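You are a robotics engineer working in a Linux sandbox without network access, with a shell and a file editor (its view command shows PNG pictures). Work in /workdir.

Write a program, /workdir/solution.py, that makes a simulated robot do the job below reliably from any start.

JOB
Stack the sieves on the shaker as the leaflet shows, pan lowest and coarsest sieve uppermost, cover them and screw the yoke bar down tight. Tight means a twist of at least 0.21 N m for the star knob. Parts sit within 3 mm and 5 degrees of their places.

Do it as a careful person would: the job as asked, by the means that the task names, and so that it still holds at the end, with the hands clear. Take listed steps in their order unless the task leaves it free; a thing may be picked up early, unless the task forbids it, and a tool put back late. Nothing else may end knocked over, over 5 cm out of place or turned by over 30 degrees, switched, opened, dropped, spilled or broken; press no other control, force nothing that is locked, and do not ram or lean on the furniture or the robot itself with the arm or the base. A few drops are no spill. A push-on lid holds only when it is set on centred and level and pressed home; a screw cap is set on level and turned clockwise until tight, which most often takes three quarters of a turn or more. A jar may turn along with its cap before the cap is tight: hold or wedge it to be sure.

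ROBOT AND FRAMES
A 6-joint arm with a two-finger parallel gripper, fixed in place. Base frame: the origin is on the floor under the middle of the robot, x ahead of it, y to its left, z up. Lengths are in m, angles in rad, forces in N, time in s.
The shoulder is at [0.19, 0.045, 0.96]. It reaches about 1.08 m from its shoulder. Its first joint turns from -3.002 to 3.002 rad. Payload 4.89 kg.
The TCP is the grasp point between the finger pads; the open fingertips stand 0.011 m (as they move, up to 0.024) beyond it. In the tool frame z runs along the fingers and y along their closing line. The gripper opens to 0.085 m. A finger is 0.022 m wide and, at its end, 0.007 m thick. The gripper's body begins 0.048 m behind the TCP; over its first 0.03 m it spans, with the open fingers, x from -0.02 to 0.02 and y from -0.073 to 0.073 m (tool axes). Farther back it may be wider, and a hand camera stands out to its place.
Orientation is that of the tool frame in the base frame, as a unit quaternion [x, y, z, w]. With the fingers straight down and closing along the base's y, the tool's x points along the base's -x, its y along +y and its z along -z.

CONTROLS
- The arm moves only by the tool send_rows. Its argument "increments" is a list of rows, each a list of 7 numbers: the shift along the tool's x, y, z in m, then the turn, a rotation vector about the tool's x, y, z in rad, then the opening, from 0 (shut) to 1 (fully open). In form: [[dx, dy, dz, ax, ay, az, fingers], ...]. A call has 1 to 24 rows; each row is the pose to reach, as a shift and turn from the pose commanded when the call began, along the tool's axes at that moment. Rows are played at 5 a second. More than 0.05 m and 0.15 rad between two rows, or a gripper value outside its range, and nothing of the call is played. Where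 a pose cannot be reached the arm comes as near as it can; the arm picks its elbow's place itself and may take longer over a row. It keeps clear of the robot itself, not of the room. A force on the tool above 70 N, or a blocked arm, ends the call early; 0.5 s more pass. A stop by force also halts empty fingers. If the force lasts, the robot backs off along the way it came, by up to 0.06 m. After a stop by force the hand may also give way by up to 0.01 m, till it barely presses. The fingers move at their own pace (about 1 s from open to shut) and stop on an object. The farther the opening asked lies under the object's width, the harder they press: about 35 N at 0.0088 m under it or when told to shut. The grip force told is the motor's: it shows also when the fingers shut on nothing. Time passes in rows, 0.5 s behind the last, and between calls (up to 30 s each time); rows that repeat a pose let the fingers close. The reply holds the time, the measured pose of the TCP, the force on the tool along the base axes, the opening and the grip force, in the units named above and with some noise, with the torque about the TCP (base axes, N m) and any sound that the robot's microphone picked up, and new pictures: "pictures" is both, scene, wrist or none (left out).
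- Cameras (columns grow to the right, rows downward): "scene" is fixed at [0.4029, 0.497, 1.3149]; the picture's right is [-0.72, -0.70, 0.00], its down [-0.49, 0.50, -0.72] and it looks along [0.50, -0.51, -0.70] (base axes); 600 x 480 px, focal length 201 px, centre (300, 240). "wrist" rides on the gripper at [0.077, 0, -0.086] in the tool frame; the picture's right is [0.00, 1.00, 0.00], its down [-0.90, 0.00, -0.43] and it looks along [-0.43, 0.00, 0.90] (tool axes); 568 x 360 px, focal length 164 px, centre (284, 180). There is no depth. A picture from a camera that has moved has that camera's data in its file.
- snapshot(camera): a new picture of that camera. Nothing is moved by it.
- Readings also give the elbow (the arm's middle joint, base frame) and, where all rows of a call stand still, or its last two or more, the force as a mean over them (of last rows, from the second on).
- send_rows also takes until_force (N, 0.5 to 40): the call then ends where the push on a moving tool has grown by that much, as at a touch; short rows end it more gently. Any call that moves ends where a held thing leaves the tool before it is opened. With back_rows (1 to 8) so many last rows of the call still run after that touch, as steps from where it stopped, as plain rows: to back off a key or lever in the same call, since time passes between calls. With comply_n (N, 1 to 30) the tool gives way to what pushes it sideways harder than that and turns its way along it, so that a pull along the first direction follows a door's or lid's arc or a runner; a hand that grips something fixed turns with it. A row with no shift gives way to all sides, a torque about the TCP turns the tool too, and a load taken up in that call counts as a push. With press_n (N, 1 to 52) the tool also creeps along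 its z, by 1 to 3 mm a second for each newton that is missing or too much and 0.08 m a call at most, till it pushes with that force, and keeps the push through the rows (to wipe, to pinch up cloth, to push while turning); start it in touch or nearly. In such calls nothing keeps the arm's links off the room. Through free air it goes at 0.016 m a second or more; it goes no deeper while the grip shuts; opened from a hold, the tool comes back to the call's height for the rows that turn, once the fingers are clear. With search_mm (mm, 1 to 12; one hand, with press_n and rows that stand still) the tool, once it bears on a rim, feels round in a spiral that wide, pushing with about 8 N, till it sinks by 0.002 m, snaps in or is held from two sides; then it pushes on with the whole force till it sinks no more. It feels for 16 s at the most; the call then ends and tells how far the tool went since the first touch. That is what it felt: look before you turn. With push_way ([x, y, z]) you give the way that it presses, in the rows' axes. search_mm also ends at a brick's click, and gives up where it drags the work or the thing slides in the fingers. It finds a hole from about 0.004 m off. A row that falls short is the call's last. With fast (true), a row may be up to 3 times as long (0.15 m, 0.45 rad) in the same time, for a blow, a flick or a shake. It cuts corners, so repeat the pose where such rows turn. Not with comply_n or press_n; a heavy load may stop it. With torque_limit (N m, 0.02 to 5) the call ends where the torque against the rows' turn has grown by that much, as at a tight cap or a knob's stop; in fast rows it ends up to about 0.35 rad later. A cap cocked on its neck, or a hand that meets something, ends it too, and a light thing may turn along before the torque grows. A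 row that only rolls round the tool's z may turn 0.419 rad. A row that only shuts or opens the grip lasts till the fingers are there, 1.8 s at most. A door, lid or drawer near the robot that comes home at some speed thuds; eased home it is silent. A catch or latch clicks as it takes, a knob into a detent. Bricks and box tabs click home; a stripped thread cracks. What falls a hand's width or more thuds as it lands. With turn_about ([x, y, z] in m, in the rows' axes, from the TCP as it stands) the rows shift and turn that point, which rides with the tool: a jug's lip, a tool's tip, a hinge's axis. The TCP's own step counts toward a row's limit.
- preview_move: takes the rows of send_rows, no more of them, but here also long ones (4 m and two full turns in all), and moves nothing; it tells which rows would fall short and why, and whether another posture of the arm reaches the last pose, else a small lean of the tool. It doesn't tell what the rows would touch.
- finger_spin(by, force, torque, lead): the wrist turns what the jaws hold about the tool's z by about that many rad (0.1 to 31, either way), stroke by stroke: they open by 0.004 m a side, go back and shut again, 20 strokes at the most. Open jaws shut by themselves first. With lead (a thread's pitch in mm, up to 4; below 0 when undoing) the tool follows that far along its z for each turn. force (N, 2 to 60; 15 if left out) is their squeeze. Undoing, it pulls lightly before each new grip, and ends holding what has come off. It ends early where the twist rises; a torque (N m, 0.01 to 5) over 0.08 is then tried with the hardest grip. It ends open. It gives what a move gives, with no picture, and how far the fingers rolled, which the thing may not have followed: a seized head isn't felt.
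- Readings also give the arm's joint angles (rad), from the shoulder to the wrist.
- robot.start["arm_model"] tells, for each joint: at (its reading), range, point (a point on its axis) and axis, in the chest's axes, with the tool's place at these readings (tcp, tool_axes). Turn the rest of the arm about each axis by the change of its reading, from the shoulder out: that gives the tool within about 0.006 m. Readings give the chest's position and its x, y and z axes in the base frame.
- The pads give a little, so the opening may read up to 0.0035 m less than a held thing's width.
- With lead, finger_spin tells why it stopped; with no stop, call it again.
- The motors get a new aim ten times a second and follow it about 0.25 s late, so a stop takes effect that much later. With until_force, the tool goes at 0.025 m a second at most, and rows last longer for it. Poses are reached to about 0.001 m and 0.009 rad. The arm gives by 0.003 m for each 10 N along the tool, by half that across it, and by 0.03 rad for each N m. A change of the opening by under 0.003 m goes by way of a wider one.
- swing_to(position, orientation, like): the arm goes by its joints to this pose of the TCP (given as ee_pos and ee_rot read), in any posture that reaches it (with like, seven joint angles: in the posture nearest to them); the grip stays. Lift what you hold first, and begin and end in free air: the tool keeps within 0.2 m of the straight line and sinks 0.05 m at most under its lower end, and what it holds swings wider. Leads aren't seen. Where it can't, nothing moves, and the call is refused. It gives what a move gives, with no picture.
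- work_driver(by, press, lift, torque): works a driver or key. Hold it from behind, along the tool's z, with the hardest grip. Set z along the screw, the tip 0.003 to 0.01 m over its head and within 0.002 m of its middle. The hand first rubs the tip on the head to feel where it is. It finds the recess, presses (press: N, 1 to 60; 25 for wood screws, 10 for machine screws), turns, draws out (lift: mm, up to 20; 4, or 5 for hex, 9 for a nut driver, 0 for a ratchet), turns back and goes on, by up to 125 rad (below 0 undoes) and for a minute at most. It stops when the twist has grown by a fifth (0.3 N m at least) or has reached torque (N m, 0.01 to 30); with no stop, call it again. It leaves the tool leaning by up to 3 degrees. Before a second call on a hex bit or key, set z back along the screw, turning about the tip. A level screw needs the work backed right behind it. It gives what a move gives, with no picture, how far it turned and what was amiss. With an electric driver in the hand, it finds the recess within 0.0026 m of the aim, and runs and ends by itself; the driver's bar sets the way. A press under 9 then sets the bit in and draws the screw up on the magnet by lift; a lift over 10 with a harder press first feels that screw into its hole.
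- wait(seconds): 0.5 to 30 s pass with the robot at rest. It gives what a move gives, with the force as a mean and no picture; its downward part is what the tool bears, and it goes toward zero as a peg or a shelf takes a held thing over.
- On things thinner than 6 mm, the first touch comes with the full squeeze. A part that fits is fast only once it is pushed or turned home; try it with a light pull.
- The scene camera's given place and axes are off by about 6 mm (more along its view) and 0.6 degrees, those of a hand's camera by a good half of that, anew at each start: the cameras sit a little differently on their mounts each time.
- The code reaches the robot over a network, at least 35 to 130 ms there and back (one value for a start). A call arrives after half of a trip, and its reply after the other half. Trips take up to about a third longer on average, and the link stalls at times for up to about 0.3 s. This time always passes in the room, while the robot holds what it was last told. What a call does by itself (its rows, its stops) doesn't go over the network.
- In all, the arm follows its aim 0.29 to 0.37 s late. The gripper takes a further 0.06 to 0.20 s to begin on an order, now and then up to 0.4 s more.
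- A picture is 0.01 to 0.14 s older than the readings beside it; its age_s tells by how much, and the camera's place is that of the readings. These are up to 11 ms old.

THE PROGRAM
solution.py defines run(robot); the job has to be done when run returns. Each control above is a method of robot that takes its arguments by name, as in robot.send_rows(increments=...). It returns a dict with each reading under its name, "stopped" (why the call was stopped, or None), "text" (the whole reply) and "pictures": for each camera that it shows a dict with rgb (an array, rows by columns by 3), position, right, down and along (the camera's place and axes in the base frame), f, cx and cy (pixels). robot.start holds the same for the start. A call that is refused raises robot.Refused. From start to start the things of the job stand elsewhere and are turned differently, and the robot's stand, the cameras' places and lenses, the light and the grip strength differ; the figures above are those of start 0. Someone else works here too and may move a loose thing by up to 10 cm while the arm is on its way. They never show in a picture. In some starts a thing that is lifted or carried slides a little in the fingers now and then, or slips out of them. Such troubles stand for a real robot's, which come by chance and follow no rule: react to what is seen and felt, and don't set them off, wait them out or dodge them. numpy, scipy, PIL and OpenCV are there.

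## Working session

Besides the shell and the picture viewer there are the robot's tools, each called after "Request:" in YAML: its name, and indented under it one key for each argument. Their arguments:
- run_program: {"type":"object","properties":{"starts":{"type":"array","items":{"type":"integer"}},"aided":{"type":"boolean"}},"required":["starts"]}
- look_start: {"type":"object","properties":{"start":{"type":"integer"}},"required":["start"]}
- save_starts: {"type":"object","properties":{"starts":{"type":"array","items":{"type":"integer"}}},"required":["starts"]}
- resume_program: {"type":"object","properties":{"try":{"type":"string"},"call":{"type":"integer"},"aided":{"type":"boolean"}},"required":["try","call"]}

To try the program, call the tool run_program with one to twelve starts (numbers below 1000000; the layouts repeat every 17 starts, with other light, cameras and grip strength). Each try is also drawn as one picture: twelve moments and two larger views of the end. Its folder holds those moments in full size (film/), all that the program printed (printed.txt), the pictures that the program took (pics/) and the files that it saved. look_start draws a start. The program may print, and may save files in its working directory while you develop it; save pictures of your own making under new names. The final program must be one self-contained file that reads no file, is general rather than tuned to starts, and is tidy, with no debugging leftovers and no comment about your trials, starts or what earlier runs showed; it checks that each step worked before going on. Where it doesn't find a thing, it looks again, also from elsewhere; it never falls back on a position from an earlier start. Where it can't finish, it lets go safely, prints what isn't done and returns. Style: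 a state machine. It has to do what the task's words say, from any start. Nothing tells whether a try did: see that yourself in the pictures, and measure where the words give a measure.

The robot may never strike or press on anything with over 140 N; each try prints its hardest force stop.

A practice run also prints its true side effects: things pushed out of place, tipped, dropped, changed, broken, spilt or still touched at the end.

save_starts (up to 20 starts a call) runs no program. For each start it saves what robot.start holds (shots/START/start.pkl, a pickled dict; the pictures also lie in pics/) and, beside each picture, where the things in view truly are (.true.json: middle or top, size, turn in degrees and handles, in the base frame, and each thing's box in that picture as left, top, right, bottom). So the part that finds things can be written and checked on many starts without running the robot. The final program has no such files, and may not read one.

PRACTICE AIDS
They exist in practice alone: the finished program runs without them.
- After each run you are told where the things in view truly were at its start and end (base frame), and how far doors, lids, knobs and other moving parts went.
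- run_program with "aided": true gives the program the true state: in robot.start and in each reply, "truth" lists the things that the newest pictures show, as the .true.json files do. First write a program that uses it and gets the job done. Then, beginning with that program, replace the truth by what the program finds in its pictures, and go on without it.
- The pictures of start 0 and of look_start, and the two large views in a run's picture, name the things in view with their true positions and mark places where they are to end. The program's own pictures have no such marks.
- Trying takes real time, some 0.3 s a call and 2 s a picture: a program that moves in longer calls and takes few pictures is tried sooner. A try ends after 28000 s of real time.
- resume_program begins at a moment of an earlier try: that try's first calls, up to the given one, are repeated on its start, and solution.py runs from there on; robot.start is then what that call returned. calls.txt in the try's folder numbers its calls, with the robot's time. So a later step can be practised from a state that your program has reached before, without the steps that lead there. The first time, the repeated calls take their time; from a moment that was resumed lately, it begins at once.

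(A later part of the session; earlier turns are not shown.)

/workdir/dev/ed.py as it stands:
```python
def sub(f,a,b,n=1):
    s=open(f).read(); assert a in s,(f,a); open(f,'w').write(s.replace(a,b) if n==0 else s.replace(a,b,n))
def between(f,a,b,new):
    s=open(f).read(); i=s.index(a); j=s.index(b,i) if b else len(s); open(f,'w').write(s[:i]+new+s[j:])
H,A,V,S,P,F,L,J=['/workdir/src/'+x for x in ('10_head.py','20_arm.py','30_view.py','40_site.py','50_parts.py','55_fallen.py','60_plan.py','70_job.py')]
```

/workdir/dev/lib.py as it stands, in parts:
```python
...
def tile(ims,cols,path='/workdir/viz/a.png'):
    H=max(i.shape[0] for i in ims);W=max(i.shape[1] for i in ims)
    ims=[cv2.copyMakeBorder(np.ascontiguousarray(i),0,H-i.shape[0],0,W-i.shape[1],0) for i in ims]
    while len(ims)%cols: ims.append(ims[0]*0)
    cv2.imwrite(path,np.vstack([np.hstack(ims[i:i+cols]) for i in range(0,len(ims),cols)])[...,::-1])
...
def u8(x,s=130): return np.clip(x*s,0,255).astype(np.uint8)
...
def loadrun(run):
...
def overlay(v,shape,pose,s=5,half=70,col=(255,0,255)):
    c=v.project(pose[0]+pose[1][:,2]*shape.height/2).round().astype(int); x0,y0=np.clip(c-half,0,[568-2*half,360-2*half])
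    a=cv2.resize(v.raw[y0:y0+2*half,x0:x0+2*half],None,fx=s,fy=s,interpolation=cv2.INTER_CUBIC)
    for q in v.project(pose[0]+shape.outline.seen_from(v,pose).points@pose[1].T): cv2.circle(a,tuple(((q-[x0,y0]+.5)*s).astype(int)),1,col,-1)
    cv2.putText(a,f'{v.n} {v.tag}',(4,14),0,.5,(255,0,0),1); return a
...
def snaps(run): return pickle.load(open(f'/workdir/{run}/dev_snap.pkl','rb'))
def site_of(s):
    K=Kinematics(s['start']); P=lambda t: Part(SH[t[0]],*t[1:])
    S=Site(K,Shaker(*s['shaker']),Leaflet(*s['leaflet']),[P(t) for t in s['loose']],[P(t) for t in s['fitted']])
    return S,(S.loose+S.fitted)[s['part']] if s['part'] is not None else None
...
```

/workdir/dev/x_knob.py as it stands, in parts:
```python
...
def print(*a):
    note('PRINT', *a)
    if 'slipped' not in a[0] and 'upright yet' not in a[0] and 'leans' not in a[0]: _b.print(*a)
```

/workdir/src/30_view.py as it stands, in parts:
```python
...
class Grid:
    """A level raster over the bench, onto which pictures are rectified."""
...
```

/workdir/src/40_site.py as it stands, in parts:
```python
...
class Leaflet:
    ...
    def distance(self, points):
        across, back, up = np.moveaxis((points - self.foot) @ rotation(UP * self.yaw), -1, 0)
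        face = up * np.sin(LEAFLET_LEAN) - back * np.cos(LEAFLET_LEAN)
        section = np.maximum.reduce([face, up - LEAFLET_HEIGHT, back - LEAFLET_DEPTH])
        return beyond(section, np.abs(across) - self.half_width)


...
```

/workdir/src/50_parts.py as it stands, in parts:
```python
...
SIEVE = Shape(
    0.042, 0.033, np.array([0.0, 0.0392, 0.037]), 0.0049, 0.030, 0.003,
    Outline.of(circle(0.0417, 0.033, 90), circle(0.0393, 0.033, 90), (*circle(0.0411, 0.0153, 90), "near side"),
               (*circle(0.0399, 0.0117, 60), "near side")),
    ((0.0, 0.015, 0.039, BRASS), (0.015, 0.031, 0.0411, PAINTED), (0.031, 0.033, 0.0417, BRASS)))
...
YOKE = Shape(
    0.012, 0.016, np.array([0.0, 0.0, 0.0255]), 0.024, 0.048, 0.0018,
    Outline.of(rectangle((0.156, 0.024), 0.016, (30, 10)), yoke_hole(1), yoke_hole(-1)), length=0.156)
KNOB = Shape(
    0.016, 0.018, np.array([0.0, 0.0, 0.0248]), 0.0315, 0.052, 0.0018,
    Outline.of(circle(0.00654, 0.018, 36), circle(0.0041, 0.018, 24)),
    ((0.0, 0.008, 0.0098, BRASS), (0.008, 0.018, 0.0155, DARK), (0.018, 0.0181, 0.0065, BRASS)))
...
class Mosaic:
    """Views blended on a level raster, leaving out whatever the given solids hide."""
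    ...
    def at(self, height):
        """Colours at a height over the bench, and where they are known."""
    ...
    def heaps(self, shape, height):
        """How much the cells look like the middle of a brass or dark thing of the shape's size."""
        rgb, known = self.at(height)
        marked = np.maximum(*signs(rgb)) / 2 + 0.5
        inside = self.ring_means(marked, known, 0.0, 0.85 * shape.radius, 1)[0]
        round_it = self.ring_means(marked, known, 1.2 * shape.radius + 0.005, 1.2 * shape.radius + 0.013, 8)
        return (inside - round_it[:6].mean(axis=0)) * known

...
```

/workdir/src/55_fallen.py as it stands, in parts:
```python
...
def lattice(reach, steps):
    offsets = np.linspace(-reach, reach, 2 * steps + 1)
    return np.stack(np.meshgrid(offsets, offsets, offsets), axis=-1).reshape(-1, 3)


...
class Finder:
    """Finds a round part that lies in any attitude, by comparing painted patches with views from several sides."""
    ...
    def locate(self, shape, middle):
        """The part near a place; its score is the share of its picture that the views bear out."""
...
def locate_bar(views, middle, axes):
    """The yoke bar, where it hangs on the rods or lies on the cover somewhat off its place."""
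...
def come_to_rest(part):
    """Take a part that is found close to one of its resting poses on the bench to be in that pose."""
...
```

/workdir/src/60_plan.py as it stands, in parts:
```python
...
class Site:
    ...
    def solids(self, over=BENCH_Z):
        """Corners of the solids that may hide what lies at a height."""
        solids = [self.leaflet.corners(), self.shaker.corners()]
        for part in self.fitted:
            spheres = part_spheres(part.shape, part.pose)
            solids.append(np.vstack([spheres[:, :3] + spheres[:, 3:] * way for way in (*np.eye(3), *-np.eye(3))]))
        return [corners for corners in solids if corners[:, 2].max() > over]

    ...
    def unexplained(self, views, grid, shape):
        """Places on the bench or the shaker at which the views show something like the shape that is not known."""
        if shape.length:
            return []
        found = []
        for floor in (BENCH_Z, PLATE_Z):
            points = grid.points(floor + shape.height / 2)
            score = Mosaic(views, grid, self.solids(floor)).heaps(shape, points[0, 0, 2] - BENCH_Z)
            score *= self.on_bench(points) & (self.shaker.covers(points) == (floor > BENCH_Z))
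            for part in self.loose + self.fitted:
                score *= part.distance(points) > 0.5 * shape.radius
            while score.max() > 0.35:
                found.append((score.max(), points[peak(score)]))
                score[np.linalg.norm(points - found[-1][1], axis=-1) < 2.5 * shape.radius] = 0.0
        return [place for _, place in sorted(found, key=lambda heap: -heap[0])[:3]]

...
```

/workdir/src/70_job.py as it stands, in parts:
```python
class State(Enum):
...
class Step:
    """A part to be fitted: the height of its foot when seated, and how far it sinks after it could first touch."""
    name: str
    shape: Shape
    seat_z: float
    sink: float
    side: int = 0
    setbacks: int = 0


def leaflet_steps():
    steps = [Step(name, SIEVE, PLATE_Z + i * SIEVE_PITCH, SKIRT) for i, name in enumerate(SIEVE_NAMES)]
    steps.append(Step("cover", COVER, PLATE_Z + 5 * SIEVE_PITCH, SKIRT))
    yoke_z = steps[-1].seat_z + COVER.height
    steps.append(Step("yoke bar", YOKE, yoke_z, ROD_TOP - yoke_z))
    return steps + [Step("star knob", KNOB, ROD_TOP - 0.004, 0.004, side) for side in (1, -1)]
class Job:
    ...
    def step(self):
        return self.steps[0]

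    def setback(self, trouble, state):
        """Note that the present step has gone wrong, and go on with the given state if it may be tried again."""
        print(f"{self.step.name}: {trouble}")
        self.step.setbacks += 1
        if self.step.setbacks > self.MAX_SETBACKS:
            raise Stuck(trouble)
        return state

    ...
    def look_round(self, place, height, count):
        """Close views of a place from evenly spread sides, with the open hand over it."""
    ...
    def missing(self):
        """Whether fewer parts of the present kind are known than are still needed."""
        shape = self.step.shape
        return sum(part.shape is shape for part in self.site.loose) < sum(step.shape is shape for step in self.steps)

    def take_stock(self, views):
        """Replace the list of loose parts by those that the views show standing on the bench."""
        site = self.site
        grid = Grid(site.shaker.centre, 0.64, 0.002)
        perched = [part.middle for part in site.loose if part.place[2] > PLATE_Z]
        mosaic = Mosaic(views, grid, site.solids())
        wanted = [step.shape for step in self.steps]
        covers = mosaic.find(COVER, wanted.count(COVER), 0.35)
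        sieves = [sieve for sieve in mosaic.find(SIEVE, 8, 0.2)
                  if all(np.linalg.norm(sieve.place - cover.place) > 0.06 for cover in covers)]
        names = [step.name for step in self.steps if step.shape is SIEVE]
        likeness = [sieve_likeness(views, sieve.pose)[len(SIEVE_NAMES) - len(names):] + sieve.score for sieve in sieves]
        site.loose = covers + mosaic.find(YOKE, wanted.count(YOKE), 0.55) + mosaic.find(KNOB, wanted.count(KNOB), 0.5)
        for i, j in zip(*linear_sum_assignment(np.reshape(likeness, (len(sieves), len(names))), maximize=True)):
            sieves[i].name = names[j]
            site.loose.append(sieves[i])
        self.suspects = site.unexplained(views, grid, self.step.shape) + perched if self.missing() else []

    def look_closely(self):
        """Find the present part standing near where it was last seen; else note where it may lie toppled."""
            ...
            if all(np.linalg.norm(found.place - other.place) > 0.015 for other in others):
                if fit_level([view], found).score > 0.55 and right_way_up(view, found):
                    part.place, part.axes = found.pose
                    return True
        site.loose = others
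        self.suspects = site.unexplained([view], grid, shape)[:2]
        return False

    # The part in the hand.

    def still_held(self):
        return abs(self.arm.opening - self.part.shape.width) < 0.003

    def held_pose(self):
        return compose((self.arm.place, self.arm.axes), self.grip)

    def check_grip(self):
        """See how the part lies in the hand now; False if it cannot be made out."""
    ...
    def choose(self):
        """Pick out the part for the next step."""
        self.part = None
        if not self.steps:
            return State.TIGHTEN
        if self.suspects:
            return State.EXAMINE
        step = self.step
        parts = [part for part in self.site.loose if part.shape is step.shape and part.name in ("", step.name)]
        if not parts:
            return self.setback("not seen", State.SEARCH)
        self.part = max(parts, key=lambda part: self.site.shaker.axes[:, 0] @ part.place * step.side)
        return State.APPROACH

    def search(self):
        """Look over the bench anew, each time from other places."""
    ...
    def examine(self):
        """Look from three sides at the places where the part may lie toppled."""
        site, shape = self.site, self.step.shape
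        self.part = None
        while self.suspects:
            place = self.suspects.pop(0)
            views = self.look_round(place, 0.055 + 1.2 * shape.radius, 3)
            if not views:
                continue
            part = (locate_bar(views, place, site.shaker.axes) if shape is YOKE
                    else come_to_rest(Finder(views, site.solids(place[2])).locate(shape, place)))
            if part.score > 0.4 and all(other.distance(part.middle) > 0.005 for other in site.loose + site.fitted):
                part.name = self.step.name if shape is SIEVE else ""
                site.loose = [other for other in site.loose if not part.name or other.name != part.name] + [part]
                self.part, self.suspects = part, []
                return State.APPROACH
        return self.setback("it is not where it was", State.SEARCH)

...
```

Request:
run_program:
  starts: [0,2,5,6,9,13,15,16]
  aided: true

```text
start 0: the program ran to its end; ended at 2921 s after 1170 calls; force stops 0; side effects: none; picture: runs/028_start0/film.png
truly, at the start (base frame, m): catch pan middle [1.007, -0.261, 0.757], turned -133.0 degrees; dust sieve middle [0.507, 0.257, 0.757], turned -138.0 degrees; sand sieve middle [0.621, -0.176, 0.757], turned -120.0 degrees; grit sieve middle [0.572, 0.362, 0.757], turned -165.0 degrees; gravel sieve middle [0.869, -0.379, 0.757], turned -61.0 degrees; sieve cover middle [0.539, -0.06, 0.755], turned -42.0 degrees; yoke bar middle [0.796, -0.15, 0.748], turned 73.0 degrees; star knob middle [0.471, 0.165, 0.749], turned -11.0 degrees; star knob middle [0.357, 0.161, 0.749], turned 127.0 degrees
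truly, at the end (base frame, m): catch pan middle [0.67, 0.034, 0.81], turned 6.0 degrees; dust sieve middle [0.671, 0.034, 0.835], turned -30.0 degrees; sand sieve middle [0.671, 0.034, 0.86], turned 14.0 degrees; grit sieve middle [0.671, 0.034, 0.885], turned 112.0 degrees; gravel sieve middle [0.671, 0.033, 0.91], turned -103.0 degrees; sieve cover middle [0.67, 0.033, 0.934], turned -53.0 degrees; yoke bar middle [0.669, 0.034, 0.958], turned 135.0 degrees; star knob middle [0.714, -0.01, 0.975], turned 64.0 degrees; star knob middle [0.552, 0.136, 0.756], turned -79.0 degrees; leaflet middle [0.887, 0.129, 0.873], turned -45.0 degrees
star knob: it is not where it was
star knob: it is not where it was
star knob: it is not where it was
star knob: it is not where it was
star knob: it is not where it was
star knob: it is not where it was
star knob: it is not where it was
star knob: it is not where it was
star knob: it is not where it was
star knob: it is not where it was
star knob: it is not where it was
star knob: it is not where it was
star knob: it is not where it was
Cannot go on: it is not where it was
Not done: fit the star knob

start 2: the program ran to its end; ended at 1386 s after 498 calls; force stops 0; side effects: none; picture: runs/028_start2/film.png
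truly, at the start (base frame, m): catch pan middle [0.743, -0.264, 0.757], turned -56.0 degrees; dust sieve middle [0.622, 0.295, 0.757], turned 105.0 degrees; sand sieve middle [0.865, -0.049, 0.757], turned 39.0 degrees; grit sieve middle [0.398, 0.374, 0.757], turned -59.0 degrees; gravel sieve middle [0.682, -0.139, 0.757], turned -133.0 degrees; sieve cover middle [0.535, -0.063, 0.755], turned 25.0 degrees; yoke bar middle [0.952, -0.156, 0.748], turned -124.0 degrees; star knob middle [0.526, 0.201, 0.749], turned 24.0 degrees; star knob middle [0.484, 0.292, 0.749], turned -5.0 degrees
truly, at the end (base frame, m): catch pan middle [0.635, 0.07, 0.81], turned 92.0 degrees; dust sieve middle [0.635, 0.071, 0.835], turned -121.0 degrees; sand sieve middle [0.635, 0.07, 0.86], turned 173.0 degrees; grit sieve middle [0.635, 0.071, 0.885], turned -161.0 degrees; gravel sieve middle [0.636, 0.07, 0.91], turned -112.0 degrees; sieve cover middle [0.636, 0.07, 0.934], turned -81.0 degrees; yoke bar middle [0.635, 0.07, 0.958], turned 135.0 degrees; star knob middle [0.679, 0.026, 0.975], turned 162.0 degrees; star knob middle [0.591, 0.113, 0.975], turned 175.0 degrees; leaflet middle [0.857, 0.311, 0.873], turned -47.0 degrees

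start 5: the program ran to its end; ended at 2818 s after 1165 calls; force stops 0; side effects: none; picture: runs/028_start5/film.png
truly, at the start (base frame, m): catch pan middle [0.566, -0.085, 0.757], turned 139.0 degrees; dust sieve middle [0.219, 0.315, 0.757], turned -146.0 degrees; sand sieve middle [0.718, 0.103, 0.757], turned 54.0 degrees; grit sieve middle [0.353, 0.114, 0.757], turned 5.0 degrees; gravel sieve middle [0.456, -0.003, 0.757], turned 52.0 degrees; sieve cover middle [0.338, 0.442, 0.755], turned -32.0 degrees; yoke bar middle [0.796, -0.093, 0.748], turned -72.0 degrees; star knob middle [0.526, 0.346, 0.749], turned 76.0 degrees; star knob middle [0.472, 0.457, 0.749], turned -124.0 degrees
truly, at the end (base frame, m): catch pan middle [0.529, 0.175, 0.81], turned -80.0 degrees; dust sieve middle [0.529, 0.176, 0.835], turned -72.0 degrees; sand sieve middle [0.528, 0.177, 0.86], turned 174.0 degrees; grit sieve middle [0.528, 0.177, 0.885], turned -51.0 degrees; gravel sieve middle [0.527, 0.176, 0.91], turned 13.0 degrees; sieve cover middle [0.528, 0.176, 0.934], turned -93.0 degrees; yoke bar middle [0.529, 0.177, 0.958], turned -45.0 degrees; star knob middle [0.573, 0.132, 0.975], turned -98.0 degrees; star knob middle [0.608, 0.488, 0.751], turned 52.0 degrees
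star knob: it does not sit in its place
star knob: it is not where it was
star knob: it is not where it was
star knob: it is not where it was
star knob: it is not where it was
star knob: it is not where it was
star knob: it is not where it was
star knob: it is not where it was
star knob: it is not where it was
star knob: it is not where it was
star knob: it is not where it was
star knob: it is not where it was
star knob: it is not where it was
Cannot go on: it is not where it was
Not done: fit the star knob

start 6: the program ran to its end; ended at 1479 s after 513 calls; force stops 0; side effects: none; picture: runs/028_start6/film.png
truly, at the start (base frame, m): catch pan middle [0.802, -0.16, 0.757], turned 93.0 degrees; dust sieve middle [0.381, 0.296, 0.757], turned -27.0 degrees; sand sieve middle [0.738, -0.027, 0.757], turned 59.0 degrees; grit sieve middle [0.219, 0.341, 0.757], turned -24.0 degrees; gravel sieve middle [0.509, -0.04, 0.757], turned 75.0 degrees; sieve cover middle [0.321, 0.519, 0.755], turned -47.0 degrees; yoke bar middle [0.866, 0.032, 0.748], turned -37.0 degrees; star knob middle [0.266, 0.186, 0.749], turned 10.0 degrees; star knob middle [0.358, 0.085, 0.749], turned -69.0 degrees
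truly, at the end (base frame, m): catch pan middle [0.564, 0.14, 0.81], turned -128.0 degrees; dust sieve middle [0.564, 0.139, 0.835], turned 68.0 degrees; sand sieve middle [0.564, 0.14, 0.86], turned -147.0 degrees; grit sieve middle [0.564, 0.14, 0.885], turned -138.0 degrees; gravel sieve middle [0.564, 0.14, 0.91], turned 14.0 degrees; sieve cover middle [0.564, 0.139, 0.934], turned -117.0 degrees; yoke bar middle [0.564, 0.139, 0.958], turned -45.0 degrees; star knob middle [0.608, 0.096, 0.975], turned -30.0 degrees; star knob middle [0.52, 0.184, 0.975], turned -34.0 degrees; leaflet middle [0.82, 0.363, 0.873], turned -53.0 degrees
grit sieve: the fingers did not get hold of it
star knob: it is not where it was

start 9: the program ran to its end; ended at 1776 s after 638 calls; force stops 0; side effects: none; picture: runs/028_start9/film.png
truly, at the start (base frame, m): catch pan middle [0.574, 0.06, 0.757], turned 34.0 degrees; dust sieve middle [0.481, 0.43, 0.757], turned 60.0 degrees; sand sieve middle [0.764, 0.009, 0.757], turned 96.0 degrees; grit sieve middle [0.369, 0.558, 0.757], turned -111.0 degrees; gravel sieve middle [0.858, -0.117, 0.757], turned -68.0 degrees; sieve cover middle [0.387, 0.284, 0.755], turned -162.0 degrees; yoke bar middle [1.001, 0.045, 0.748], turned -93.0 degrees; star knob middle [0.589, 0.406, 0.749], turned 42.0 degrees; star knob middle [0.281, 0.326, 0.749], turned -152.0 degrees
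truly, at the end (base frame, m): catch pan middle [0.6, 0.246, 0.81], turned 123.0 degrees; dust sieve middle [0.6, 0.247, 0.835], turned 119.0 degrees; sand sieve middle [0.6, 0.247, 0.86], turned -131.0 degrees; grit sieve middle [0.6, 0.247, 0.885], turned 141.0 degrees; gravel sieve middle [0.6, 0.247, 0.91], turned -92.0 degrees; sieve cover middle [0.599, 0.247, 0.934], turned 158.0 degrees; yoke bar middle [0.6, 0.247, 0.958], turned -45.0 degrees; star knob middle [0.643, 0.202, 0.975], turned -22.0 degrees; star knob middle [0.556, 0.29, 0.975], turned 112.0 degrees; leaflet middle [0.844, 0.356, 0.873], turned -49.0 degrees

start 13: the program ran to its end; ended at 2395 s after 1039 calls; force stops 0; side effects: shaker nut on the floor; picture: runs/028_start13/film.png
truly, at the start (base frame, m): catch pan middle [0.76, -0.105, 0.757], turned 115.0 degrees; dust sieve middle [0.399, 0.374, 0.757], turned -161.0 degrees; sand sieve middle [0.624, -0.038, 0.757], turned 98.0 degrees; grit sieve middle [0.472, 0.535, 0.757], turned -35.0 degrees; gravel sieve middle [0.484, 0.007, 0.757], turned 165.0 degrees; sieve cover middle [0.266, 0.315, 0.755], turned 112.0 degrees; yoke bar middle [0.824, 0.043, 0.748], turned -32.0 degrees; star knob middle [0.27, 0.519, 0.749], turned 141.0 degrees; star knob middle [0.311, 0.468, 0.749], turned 125.0 degrees
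truly, at the end (base frame, m): catch pan middle [0.529, 0.176, 0.81], turned -105.0 degrees; dust sieve middle [0.53, 0.176, 0.835], turned -3.0 degrees; sand sieve middle [0.53, 0.176, 0.86], turned -129.0 degrees; grit sieve middle [0.529, 0.177, 0.885], turned -145.0 degrees; gravel sieve middle [0.529, 0.176, 0.91], turned 101.0 degrees; sieve cover middle [0.53, 0.176, 0.934], turned 52.0 degrees; yoke bar middle [0.53, 0.176, 0.958], turned -45.0 degrees; star knob middle [0.27, 0.519, 0.749], turned 141.0 degrees; leaflet middle [0.779, 0.408, 0.873], turned -54.0 degrees
star knob: it is not where it was
star knob: it is not where it was
star knob: it is not where it was
star knob: it is not where it was
star knob: it is not where it was
star knob: it is not where it was
star knob: it is not where it was
star knob: it is not where it was
star knob: it is not where it was
star knob: it is not where it was
star knob: it is not where it was
star knob: it is not where it was
star knob: it is not where it was
star knob: it is not where it was
Cannot go on: it is not where it was
Not done: fit the star knob, fit the star knob

start 15: the program ran to its end; ended at 1495 s after 542 calls; force stops 0; side effects: none; picture: runs/028_start15/film.png
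truly, at the start (base frame, m): catch pan middle [0.808, 0.075, 0.757], turned 65.0 degrees; dust sieve middle [0.412, 0.308, 0.757], turned -147.0 degrees; sand sieve middle [0.493, 0.042, 0.757], turned 82.0 degrees; grit sieve middle [0.486, 0.544, 0.757], turned -173.0 degrees; gravel sieve middle [0.665, -0.078, 0.757], turned -138.0 degrees; sieve cover middle [0.346, 0.143, 0.755], turned -12.0 degrees; yoke bar middle [0.864, -0.032, 0.748], turned -117.0 degrees; star knob middle [0.4, 0.425, 0.749], turned 174.0 degrees; star knob middle [0.652, 0.333, 0.749], turned -77.0 degrees
truly, at the end (base frame, m): catch pan middle [0.6, 0.175, 0.81], turned -145.0 degrees; dust sieve middle [0.601, 0.175, 0.835], turned -54.0 degrees; sand sieve middle [0.6, 0.175, 0.86], turned -169.0 degrees; grit sieve middle [0.599, 0.175, 0.885], turned 87.0 degrees; gravel sieve middle [0.599, 0.175, 0.91], turned -156.0 degrees; sieve cover middle [0.599, 0.175, 0.934], turned -32.0 degrees; yoke bar middle [0.6, 0.176, 0.958], turned 135.0 degrees; star knob middle [0.556, 0.219, 0.975], turned 28.0 degrees; star knob middle [0.643, 0.132, 0.975], turned 83.0 degrees; leaflet middle [0.863, 0.368, 0.873], turned -36.0 degrees

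start 16: the program ran to its end; ended at 1534 s after 553 calls; force stops 0; side effects: none; picture: runs/028_start16/film.png
truly, at the start (base frame, m): catch pan middle [0.393, -0.583, 0.757], turned 178.0 degrees; dust sieve middle [0.535, -0.072, 0.757], turned -90.0 degrees; sand sieve middle [0.661, -0.492, 0.757], turned 29.0 degrees; grit sieve middle [0.425, 0.121, 0.757], turned -114.0 degrees; gravel sieve middle [0.368, -0.417, 0.757], turned -21.0 degrees; sieve cover middle [0.389, -0.234, 0.755], turned 131.0 degrees; yoke bar middle [0.506, -0.595, 0.748], turned -70.0 degrees; star knob middle [0.686, 0.014, 0.749], turned -122.0 degrees; star knob middle [0.692, -0.274, 0.749], turned 81.0 degrees
truly, at the end (base frame, m): catch pan middle [0.548, -0.3, 0.81], turned -72.0 degrees; dust sieve middle [0.548, -0.3, 0.835], turned 3.0 degrees; sand sieve middle [0.548, -0.3, 0.86], turned 164.0 degrees; grit sieve middle [0.548, -0.3, 0.885], turned 138.0 degrees; gravel sieve middle [0.548, -0.299, 0.91], turned -50.0 degrees; sieve cover middle [0.549, -0.299, 0.934], turned 116.0 degrees; yoke bar middle [0.549, -0.299, 0.958], turned -90.0 degrees; star knob middle [0.548, -0.238, 0.975], turned 17.0 degrees; star knob middle [0.548, -0.362, 0.975], turned 31.0 degrees; leaflet middle [0.867, -0.399, 0.873], turned -89.0 degrees
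yoke bar: the fingers did not get hold of it
```

```bash
cd /workdir; grep -c "PRACTICE DROP" runs/028_*/dev_log.txt | cut -d: -f2 | paste -sd+ | bc; cat > dev/t7.py <<'E'
exec(open('/workdir/dev/lib.py').read())
ims=[]
for run,c in (('runs/028_start0',(.552,.136,.756)),('runs/028_start5',(.608,.488,.751))):
    c=np.array(c); L,V,sh,lf=loadrun(run); S=snaps(run); s=[s for s in S if s['state']=='search'][-2]; site,_=site_of(s)
    e=[x for x in S if x['n']>s['n']][0]; W=[v for v in V if s['n']<v.n<=e['n']]
    print(run,(c-sh.centre)@sh.axes,'leaflet dist',site.leaflet.distance(c[None]),'suspects',[np.round(p[:2],3).tolist() for p in e['suspects']])
    g=Grid(c,.07,.002); m=Mosaic(W,g,site.solids()); rgb,known=m.at(.009); print(' heaps',m.heaps(KNOB,.009)[30:41,30:41].max())
    ims.append(cv2.resize(u8(rgb*known[...,None]),(280,280)))
    for v in sorted(W,key=lambda v:np.linalg.norm(v.place-c))[:3]: ims.append(overlay(v,KNOB,(c,np.eye(3)),s=4,half=35))
tile(ims,4)
E
python3 dev/t7.py; grep -h "locate" runs/028_start0/dev_log.txt | tail -40 | cut -c15-75 | sort -k4 | uniq -c -f1 | sort -rn | head -4; sed -n '/^class Leaflet/,/^def find_leaflet/p' src/40_site.py
```

```text
runs/028_start0 [-0.1559 -0.011   0.756 ] leaflet dist [0.1219] suspects [[0.664, 0.084], [0.72, 0.036], [0.706, -0.002]]
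 heaps 0.41876394
runs/028_start5 [-0.1661  0.2752  0.751 ] leaflet dist [-0.0546] suspects [[0.525, 0.228], [0.581, 0.18], [0.475, 0.268]]
 heaps 0.0
     11     locate from [0.7061 -0.0023 0.8030] score 0.000 middle [0
      3     locate from [0.6361 0.0717 0.8030] score 0.000 middle [0.
      2     locate from [0.6301 0.0637 0.8030] score 0.000 middle [0.
      1     locate from [0.7641 -0.0223 0.7490] score 0.021 middle [0
class Leaflet:
    """The leaflet's stand: the middle of its front foot, its yaw and half the width it may have."""
    foot: np.ndarray
    yaw: float
    half_width: float

    def corners(self):
        slope = [0.0, LEAFLET_HEIGHT * np.tan(LEAFLET_LEAN), LEAFLET_HEIGHT]
        section = np.array([[0.0, 0.0, 0.0], slope, [0.0, LEAFLET_DEPTH, 0.0]])
        solid = np.vstack([section + [side * self.half_width, 0.0, 0.0] for side in (1, -1)])
        return self.foot + solid @ rotation(UP * self.yaw).T

    def distance(self, points):
        across, back, up = np.moveaxis((points - self.foot) @ rotation(UP * self.yaw), -1, 0)
        face = up * np.sin(LEAFLET_LEAN) - back * np.cos(LEAFLET_LEAN)
        section = np.maximum.reduce([face, up - LEAFLET_HEIGHT, back - LEAFLET_DEPTH])
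        return beyond(section, np.abs(across) - self.half_width)


def find_leaflet(matches, shaker):bash: bc: command not found
```

View /workdir/viz/a.png

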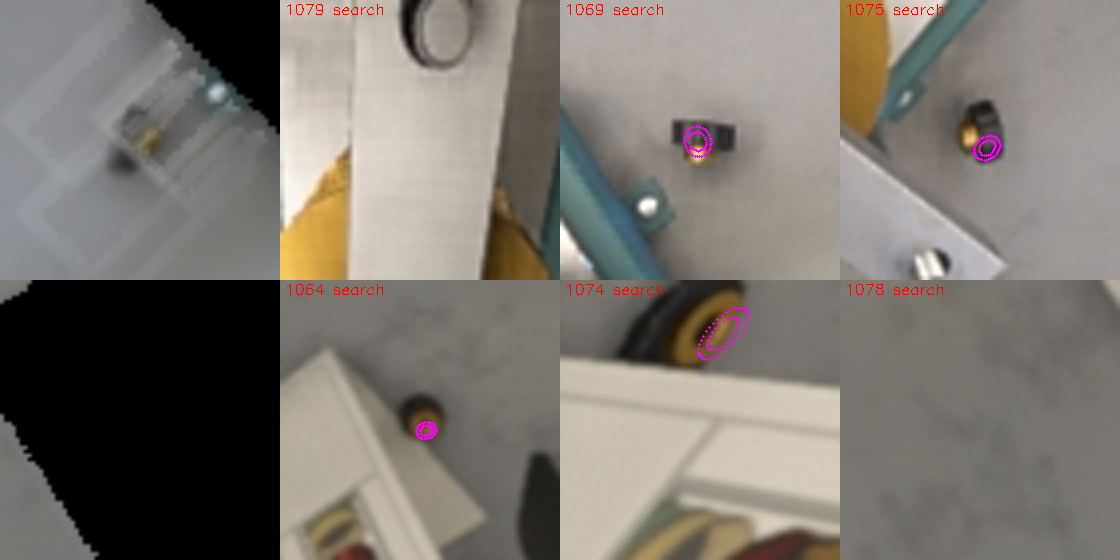

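```bash
cd /workdir && cat > /tmp/e.py <<'E'
exec(open('/workdir/dev/ed.py').read())
sub(L,'return [place for _, place in sorted(found, key=lambda heap: -heap[0])[:3]]','return [place for _, place in sorted(found, key=lambda heap: -heap[0])]')
sub(L,'''            solids.append(np.vstack([spheres[:, :3] + spheres[:, 3:] * way for way in (*np.eye(3), *-np.eye(3))]))''',
'''            solids.append(np.vstack([spheres[:, :3] + spheres[:, 3:] * way for way in lattice(1.2, 1)[::2]]))''')
sub(J,'''        self.suspects = site.unexplained(views, grid, self.step.shape) + perched if self.missing() else []
''','''        suspects = site.unexplained(views, grid, self.step.shape) + perched if self.missing() else []
        self.suspects = sorted(suspects, key=self.step.times_examined)[:3]
''')
sub(J,'''    setbacks: int = 0

''','''    setbacks: int = 0
    examined: list = field(default_factory=list)

    def times_examined(self, place):
        """How often the part has been looked for in vain near a place."""
        return sum(np.linalg.norm(place - other) < 0.02 for other in self.examined)

''')
sub(J,'''            views = self.look_round(place, 0.055 + 1.2 * shape.radius, 3)
            if not views:
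                continue
            part = (locate_bar(views, place, site.shaker.axes) if shape is YOKE
                    else come_to_rest(Finder(views, site.solids(place[2])).locate(shape, place)))
            if part.score > 0.4 and all(other.distance(part.middle) > 0.005 for other in site.loose + site.fitted):
''','''            part = self.locate(place)
            if part and all(other.distance(part.middle) > 0.005 for other in site.loose + site.fitted):
''')
sub(J,'''                return State.APPROACH
        return self.setback("it is not where it was", State.SEARCH)''','''                return State.APPROACH
            self.step.examined.append(place)
        return self.setback("it is not where it was", State.SEARCH)''')
sub(J,'''    # The part in the hand.
''','''    def locate(self, place):
        """Find a part of the present kind that lies in any attitude near a place; None if there is none."""
        shape = self.step.shape
        views = self.look_round(place, 0.055 + 1.2 * shape.radius, 3)
        if not views:
            return None
        if shape is YOKE:
            part = locate_bar(views, place, self.site.shaker.axes)
        else:
            part = come_to_rest(Finder(views, self.site.solids(place[2])).locate(shape, place))
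        return part if part.score > 0.4 else None

    # The part in the hand.
''')
sub(J,'''        site, shape = self.site, self.step.shape
        self.part = None
        while self.suspects:''','''        site = self.site
        self.part = None
        while self.suspects:''')
sub(J,'part.name = self.step.name if shape is SIEVE else ""','part.name = self.step.name if part.shape is SIEVE else ""')
E
python3 /tmp/e.py; cat > dev/t7.py <<'E'
exec(open('/workdir/dev/lib.py').read())
run,c='runs/028_start0',np.array((.552,.136,.756))
L,V,sh,lf=loadrun(run); S=snaps(run)
for s in [s for s in S if s['state']=='search'][-6:]:
    site,_=site_of(s); e=[x for x in S if x['n']>s['n']][0]; W=[v for v in V if s['n']<v.n<=e['n']]
    U=site.unexplained(W,Grid(sh.centre,.64,.002),KNOB); print(len(U),[int(np.linalg.norm(p-c)*1e3) for p in U])
E
python3 dev/t7.py; grep -h -B3 -A3 "did not get" runs/028_start{6,16}/dev_log.txt | grep fit | cut -c1-180; grep -h "PRINT" runs/028_*/dev_log.txt | cut -d' ' -f1- | sed 's/.*PRINT //' | sort | uniq -c | sort -rn | head -8; grep -h "PRACTICE DROP" runs/028_*/dev_log.txt | wc -l
```

```text
12 [7, 115, 55, 263, 245, 62, 260, 211, 134, 153, 207, 89]
12 [129, 7, 201, 63, 54, 263, 245, 212, 260, 151, 94, 194]
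12 [7, 115, 56, 261, 62, 211, 139, 239, 262, 89, 151, 192]
16 [7, 57, 109, 63, 212, 264, 238, 94, 261, 130, 140, 75, 163, 272, 199, 198]
11 [129, 7, 201, 263, 238, 259, 151, 63, 194, 212, 52]
11 [8, 58, 251, 120, 76, 211, 153, 261, 266, 214, 124]
  93 t= 225.2     fit 2 q 0.815 [0.2182 0.3412 0.7400] moved(tool) [-0.0015 -0.0009 -0.0000] rot [0.0, 0.0, 0.0] truth grit sieve d=[-0.0008 0.0002 -0.0005] tilt 0
 102 t= 236.8     fit 2 q 0.812 [0.2602 0.3795 0.7400] moved(tool) [-0.0025 -0.0017 -0.0000] rot [0.0, 0.0, 0.0] truth grit sieve d=[-0.0008 -0.0005 -0.0005] tilt 0
 105 t= 239.5     fit 2 q 0.809 [0.2598 0.3797 0.7400] moved(tool) [-0.0030 -0.0010 -0.0000] rot [0.0, 0.0, 0.0] truth grit sieve d=[-0.0012 -0.0003 -0.0005] tilt 0
 147 t= 325.6     fit 3 q 0.992 [0.5065 -0.5954 0.7400] moved(tool) [0.0007 -0.0010 -0.0000] rot [0.0, 0.0, -0.8] truth yoke bar d=[0.0005 -0.0004 0.0000] tilt 0
 156 t= 339.0     fit 3 q 0.157 [0.5191 -0.6029 0.7400] moved(tool) [0.0051 -0.0007 -0.0000] rot [-0.0, -0.0, -2.9] truth yoke bar d=[0.0851 -0.0099 0.0000] tilt 0
 156 t= 339.0     fit 3 q 0.957 [0.4344 -0.5938 0.7400] moved(tool) [-0.0018 0.0009 0.0000] rot [-0.0, -0.0, -2.7] truth yoke bar d=[0.0004 -0.0008 0.0000] tilt 0
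     48 star knob: it slipped out of the fingers
     40 star knob: it is not where it was
     27 star knob: it is not upright yet
      5 star knob: the hand leans too much to fit it
      3 cover: it slipped out of the fingers
      3 Cannot go on: it is not where it was
      2 dust sieve: it slipped out of the fingers
      2 Not done: fit the star knob
43
```

```bash
cd /workdir && grep -ho "sound: [^[]*" runs/02[4-8]*/dev_log.txt | sort | uniq -c | sort -rn | head -6; grep -ho "stopped: [a-z ]*[0-9]*: [a-zA-Z ]*" runs/02[4-8]*/dev_log.txt | sed 's/row [0-9]*/row/' | sort | uniq -c | sort -rn | head; cat src/30_view.py; sed -n 61,150p src/40_site.py; sed -n '/^def find_leaflet/,$p' src/40_site.py
```

```text
    793 sound: None 
    517 stopped: stopped in row: touch sound
    162 stopped:  sound: None 
     80 stopped: the twist at the wrist rose to the torque asked for sound: None 
     34 stopped: stopped in row: the held thing left the tool
def brassiness(rgb):
    red, green, blue = np.moveaxis(rgb, -1, 0)
    return (np.minimum(red, 1.25 * green) - blue) / (red + green + blue + 0.15)


def tealness(rgb):
    red, green, blue = np.moveaxis(rgb, -1, 0)
    return (np.minimum(green, 1.1 * blue) - red - np.maximum(blue - 1.3 * green, 0)) / (red + green + blue + 0.3)


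def brightness(rgb):
    return rgb.mean(axis=-1)


def fingertip_depth(opening):
    """How far the fingertips stand beyond the TCP."""
    return 0.024 - 0.013 * (opening / FULL_OPENING) ** 2


class Camera:
    """What is learnt about the wrist camera: how it sits on its mount, and the bench's grey."""

    def __init__(self):
        self.mount = np.zeros(6)
        self.grey = None


class View:
    """A wrist picture with colours relative to the bench's grey, and the tool pose it was taken at."""

    def __init__(self, picture, camera, tool_place, tool_axes, opening):
        self.camera = camera
        self.raw = picture["rgb"]
        if camera.grey is None:
            camera.grey = np.median(self.raw[40:190, 150:-150].reshape(-1, 3), axis=0)
        self.given_place = np.array(picture["position"], float)
        self.given_axes = Rotation.from_matrix(
            np.stack([picture["right"], picture["down"], picture["along"]], axis=1)).as_matrix()
        self.focal = picture["f"]
        self.centre = np.array([picture["cx"], picture["cy"]]) - 0.5
        self.tool_place, self.tool_axes, self.opening = tool_place, tool_axes, opening
        self.refresh()

    def refresh(self):
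        self.rgb = (self.raw / self.camera.grey).astype(np.float32)
        self.soft = np.sqrt(self.rgb + 0.05)
        self.place, self.axes = self.pose(self.camera.mount)
        self.free = self.free_of_hand()

    def pose(self, mount):
        return self.given_place + self.given_axes @ mount[:3], self.given_axes @ rotation(mount[3:])

    def project(self, points, mount=None):
        place, axes = (self.place, self.axes) if mount is None else self.pose(mount)
        local = (points - place) @ axes
        return self.centre + self.focal * local[..., :2] / np.maximum(local[..., 2:], 1e-3)

    def rays(self, pixels, mount=None):
        axes = self.axes if mount is None else self.pose(mount)[1]
        flat = (pixels - self.centre) / self.focal
        return np.concatenate([flat, np.ones_like(flat[..., :1])], axis=-1) @ axes.T

    def on_level(self, pixels, z):
        rays = self.rays(np.asarray(pixels, float))
        return self.place + rays * (z - self.place[2]) / rays[..., 2:]

    def blank_out(self, mask, corners):
        """Clear the pixels of a mask that a convex solid covers."""
        depth = (corners - self.place) @ self.axes[:, 2] - 0.005
        crossings = [corners[i] + (corners[j] - corners[i]) * depth[i] / (depth[i] - depth[j])
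                     for i in np.flatnonzero(depth > 0) for j in np.flatnonzero(depth <= 0)]
        if np.any(depth > 0):
            pixels = self.project(np.vstack([corners[depth > 0], *crossings]))
            cv2.fillConvexPoly(mask, cv2.convexHull(pixels.round().astype(np.int32)), 0)

    def free_of_hand(self):
        """1 where the picture is not covered by the gripper."""
        half, tip = self.opening / 2, fingertip_depth(self.opening)
        pad = [(0.011, half, tip), (0.011, half + 0.009, tip), (0.011, half, tip - 0.04),
               (0.011, half + 0.014, tip - 0.035)]
        links = [(0.018, half + 0.002, tip - 0.04), (0.014, half + 0.031, tip - 0.042),
                 (0.015, half * 0.4 + 0.056, -0.075), (0.018, 0.006, -0.075)]
        body = [(0.02, 0.0, -0.066), (0.02, 0.03, -0.066), (0.036, 0.03, -0.09), (0.036, 0.0, -0.09)]
        free = np.ones(self.raw.shape[:2], np.uint8)
        for corners in (pad, links, body):
            for side in (1, -1):
                solid = np.array([(x * face, y * side, z) for x, y, z in corners for face in (1, -1)])
                self.blank_out(free, self.tool_place + solid @ self.tool_axes.T)
        return cv2.erode(free, np.ones((5, 5), np.uint8), borderType=cv2.BORDER_CONSTANT, borderValue=0)

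    def free_of(self, solids):
        """1 where the picture is covered neither by the gripper nor by any of the convex solids."""
        mask = self.free.copy()
        for corners in solids:
            self.blank_out(mask, corners)
        return mask

    def sample(self, image, pixels):
        """Interpolated values of an image at a 2-D grid of pixel places."""
        return cv2.remap(image, pixels.astype(np.float32), None, cv2.INTER_LINEAR)

    def sees(self, pixels, mask=None):
        mask = self.free if mask is None else mask
        columns, rows = np.moveaxis(np.round(pixels).astype(int), -1, 0)
        return mask[np.clip(rows, 0, mask.shape[0] - 1), np.clip(columns, 0, mask.shape[1] - 1)] > 0


class Grid:
    """A level raster over the bench, onto which pictures are rectified."""

    def __init__(self, middle, half_size, cell):
        self.cell = cell
        count = int(half_size / cell)
        steps = np.arange(-count, count + 1) * cell
        self.xs, self.ys = middle[0] + steps, middle[1] + steps

    def points(self, z):
        return np.stack(np.broadcast_arrays(self.xs[None, :], self.ys[:, None], z), axis=-1)

    def point(self, index, z):
        return np.array([self.xs[index[1]], self.ys[index[0]], z])

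    def kernel_axes(self, half_size, yaw=0.0):
        """Coordinates along and across yaw of the cells of a filter kernel."""
        count = int(np.ceil(half_size / self.cell))
        steps = np.arange(-count, count + 1) * self.cell
        x, y = steps[None, :], steps[:, None]
        return x * np.cos(yaw) + y * np.sin(yaw), y * np.cos(yaw) - x * np.sin(yaw)


def mean_under(image, region):
    return cv2.filter2D(image.astype(np.float32), -1, (region / region.sum()).astype(np.float32),
                        borderType=cv2.BORDER_CONSTANT)


def peak(score):
    return np.unravel_index(np.argmax(score), score.shape)


def circle(radius, z, count=72):
    """Points on a level circle, and the outward normals."""
    angles = np.linspace(0, 2 * np.pi, count, endpoint=False)
    normals = np.stack([np.cos(angles), np.sin(angles), 0 * angles], axis=1)
    return normals * radius + UP * z, normals


def rectangle(size, z, counts, inset=0.85):
    """Points on the sides of a level rectangle, and the outward normals."""
    points, normals = [], []
    for axis, count in enumerate(counts):
        for side in (1, -1):
            normal = np.eye(3)[1 - axis] * side
            along = np.outer(np.linspace(-inset, inset, count), np.eye(3)[axis]) * size[axis] / 2
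            points.append(along + normal * size[1 - axis] / 2 + UP * z)
            normals.append(np.tile(normal, (count, 1)))
    return np.vstack(points), np.vstack(normals)


def trace(view, points, tangents, outward, image, kind, span):
    """Search across a projected contour for an edge or a dark line.

    Returns the pixels found, the outward normals in the picture and how marked each find is.
    """
    pixels = view.project(points)
    along = view.project(points + 1e-4 * tangents) - pixels
    normals = np.stack([along[:, 1], -along[:, 0]], axis=1)
    normals /= np.linalg.norm(normals, axis=1, keepdims=True) + 1e-12
    normals *= np.sign(np.sum(normals * (view.project(points + 1e-4 * outward) - pixels), axis=1))[:, None]
    offsets = np.arange(-span - 2, span + 2.01, 0.25)
    line = pixels[:, None] + normals[:, None] * offsets[None, :, None]
    profile = view.sample(image, line)
    if kind == "dark line":
        response = gaussian_filter1d(profile, 3.5, axis=1, order=2) * 16
    else:
        response = gaussian_filter1d(profile, 2.0, axis=1, order=1) * 4
        if kind == "any edge":
            response = np.linalg.norm(np.atleast_3d(response), axis=2)
        elif kind == "falling edge":
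            response = -response
    response, offsets = response[:, 7:-7], offsets[7:-7]
    best = 1 + np.argmax(response[:, 1:-1] * (1 - 0.3 * (offsets[1:-1] / span) ** 2), axis=1)
    before, top, after = (response[np.arange(len(best)), best + k] for k in (-1, 0, 1))
    found = offsets[best] + 0.125 * np.clip((before - after) / np.minimum(before - 2 * top + after, -1e-9), -2, 2)
    ends = line[:, [8, len(line[0]) // 2, -9]]
    return pixels + normals * found[:, None], normals, np.maximum(top, 0) * view.sees(ends).all(axis=1)


class Matches:
    """Picture features that two views have in common."""
    first: View
    second: View
    first_pixels: np.ndarray
    second_pixels: np.ndarray

    def misfit(self, mount):
        """Distance in pixels from the epipolar constraint."""
        (place_a, axes_a), (place_b, axes_b) = self.first.pose(mount), self.second.pose(mount)
        a, b = self.first.rays(self.first_pixels, mount), self.second.rays(self.second_pixels, mount)
        baseline = place_b - place_a
        slope = np.c_[(np.cross(b, baseline) @ axes_a)[:, :2], (np.cross(baseline, a) @ axes_b)[:, :2]]
        return self.first.focal * (np.cross(a, b) @ baseline) / np.linalg.norm(slope, axis=1)

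    def points(self):
        """The features' places, and the sine of the angle at which their rays cross."""
        a, b = self.first.rays(self.first_pixels), self.second.rays(self.second_pixels)
        normal = np.cross(a, b)
        square = np.sum(normal ** 2, axis=1) + 1e-12
        depth = np.sum(np.cross(self.second.place - self.first.place, b) * normal, axis=1) / square
        sine = np.sqrt(square) / np.linalg.norm(a, axis=1) / np.linalg.norm(b, axis=1)
        return self.first.place + a * depth[:, None], sine


def match_features(views):
    sift = cv2.SIFT_create(contrastThreshold=0.015, enable_precise_upscale=True)
    features = []
    for view in views:
        grey = np.clip(brightness(view.rgb) * 120, 0, 255).astype(np.uint8)
        keys, descriptions = sift.detectAndCompute(grey, cv2.erode(view.free, np.ones((11, 11), np.uint8)))
        small = [i for i, key in enumerate(keys) if key.size < 8]
        if len(small) > 10:
            features.append((view, np.array([keys[i].pt for i in small]), descriptions[small]))
    found = []
    for i, (first, first_pixels, first_descriptions) in enumerate(features):
        for second, second_pixels, second_descriptions in features[:i]:
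            pairs = np.array([(a.queryIdx, a.trainIdx)
                              for a, b in cv2.BFMatcher().knnMatch(first_descriptions, second_descriptions, k=2)
                              if a.distance < 0.72 * b.distance], int).reshape(-1, 2)
            matches = Matches(first, second, first_pixels[pairs[:, 0]], second_pixels[pairs[:, 1]])
            heights = matches.points()[0][:, 2] - BENCH_Z
            good = (np.abs(matches.misfit(first.camera.mount)) < 6) & (heights > -0.05) & (heights < 0.32)
            if good.any():
                found.append(Matches(first, second, matches.first_pixels[good], matches.second_pixels[good]))
    return found


def calibrate(views, matches, shaker):
    """Fit the camera's mounting error and the shaker's pose to all views together.

    Returns the shaker and the share of its contours that the pictures bear out.
    """
    camera = views[0].camera
    contours = [(*rectangle(PLATE, PLATE_Z, (30, 20)), tealness, "rising edge", 0.012),
                (*circle(RING_RADIUS, RING_Z, 60), brightness, "dark line", 0.03)]
    expected_error = np.r_[[0.004] * 3, [0.007] * 3]

    def feature_misfit(mount):
        return np.concatenate([0.3 * mount / expected_error] + [m.misfit(mount) for m in matches])

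    def placed(points, pose):
        return points @ rotation(UP * pose[2]).T + [pose[0], pose[1], 0.0]

    def contour_misfit(state):
        return np.concatenate([np.sum((view.project(placed(points, state[6:]), state[:6]) - pixels) * normals, axis=1)
                               for view, points, pixels, normals in traces])

    def adopt(mount):
        camera.mount = mount
        for view in views:
            view.refresh()

    adopt(least_squares(feature_misfit, camera.mount, loss="soft_l1", f_scale=0.3, x_scale=0.001).x)
    state = np.r_[camera.mount, shaker.centre[:2], shaker.yaw]
    for span in (5.0, 3.0, 1.5):
        traces = []
        for view in views:
            for points, normals, channel, kind, faintest in contours:
                outward = normals @ rotation(UP * state[8]).T
                pixels, across, strength = trace(view, placed(points, state[6:]), np.cross(UP, outward), outward,
                                                 channel(view.rgb), kind, span)
                steep = np.linalg.norm((view.place - shaker.centre)[:2]) < 0.7 * (view.place[2] - PLATE_Z)
                good = (strength > faintest) & steep
                traces.append((view, points[good], pixels[good], across[good]))
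        state = least_squares(lambda s: np.r_[feature_misfit(s[:6]), contour_misfit(s)], state,
                              loss="cauchy", f_scale=0.4, x_scale=0.001).x
        adopt(state[:6])
    misfit = np.abs(contour_misfit(state))
    return Shaker(np.array([state[6], state[7], 0.0]), state[8]), np.sum(misfit < 0.6) / max(len(misfit), 300)
def find_leaflet(matches, shaker):
    """Fit the leaning sheet behind the shaker to the matched features; None if too few lie on it."""
    points = []
    for pair in matches:
        places, sines = pair.points()
        points.append(places[(np.abs(pair.misfit(pair.first.camera.mount)) < 0.8) & (sines > 0.15)])
    points = np.vstack(points) - at_height(shaker.centre, BENCH_Z)
    points = points[(points[:, 2] > 0.02) & (np.linalg.norm(points, axis=1) < 0.7)]
    best = (14, None, None, None)
    for yaw in shaker.yaw + np.radians(np.arange(-40, 40.1, 0.5)):
        across, back, up = (points @ rotation(UP * yaw)).T
        back = back - up * np.tan(LEAFLET_LEAN)
        on_sheet = np.abs(back - np.arange(0.05, 0.45, 0.002)[:, None]) < 0.003
        chosen = on_sheet[np.argmax(on_sheet.sum(axis=1))]
        if chosen.sum() > best[0]:
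            best = (chosen.sum(), yaw, np.sort(across[chosen]), np.median(back[chosen]))
    _, yaw, across, back = best
    if yaw is None:
        return None
    across = across[np.abs(across - np.median(across)) < 0.9 * LEAFLET_WIDTH]
    left, right = across[1], across[-2]
    foot = at_height(shaker.centre + rotation(UP * yaw) @ [(left + right) / 2, back, 0.0], BENCH_Z)
    return Leaflet(foot, yaw, max(LEAFLET_WIDTH - (right - left) / 2, (right - left) / 2))
```

```bash
cd /workdir && cat dev/build.sh && dev/build.sh final && wc -l solution.py && awk 'length>120' solution.py | head; grep -n -i -E "truth|open\(|pickle|debug|hook|dev|trial|imwrite|np\.save" solution.py | head -20; python3 -c "import ast,sys; ast.parse(open('solution.py').read()); print('ok')"
```

```text
#!/bin/bash
# build.sh [final | extra dev files]
cd /workdir
if [ "$1" = final ]; then cat src/*.py > solution.py; else cat src/*.py dev/hooks.py "$@" > solution.py; fi
python3 -c "import ast;ast.parse(open('solution.py').read())" && python3 -c "exec(open('solution.py').read())" && wc -l solution.py
1917 solution.py
1917 solution.py
884:    trials = np.stack(np.meshgrid(*[np.arange(-steps, steps + 1) / max(steps, 1) for _, steps in freedoms]), axis=-1)
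885:    trials = trials.reshape(-1, len(freedoms))
886:    support = sum(edge_support(view, outline, pose, *moved(pose, trials @ twists, pivot))
888:    amounts = trials[np.argmax(support * (1 - 0.03 * np.sum(trials ** 2, axis=1)))]
ok
```

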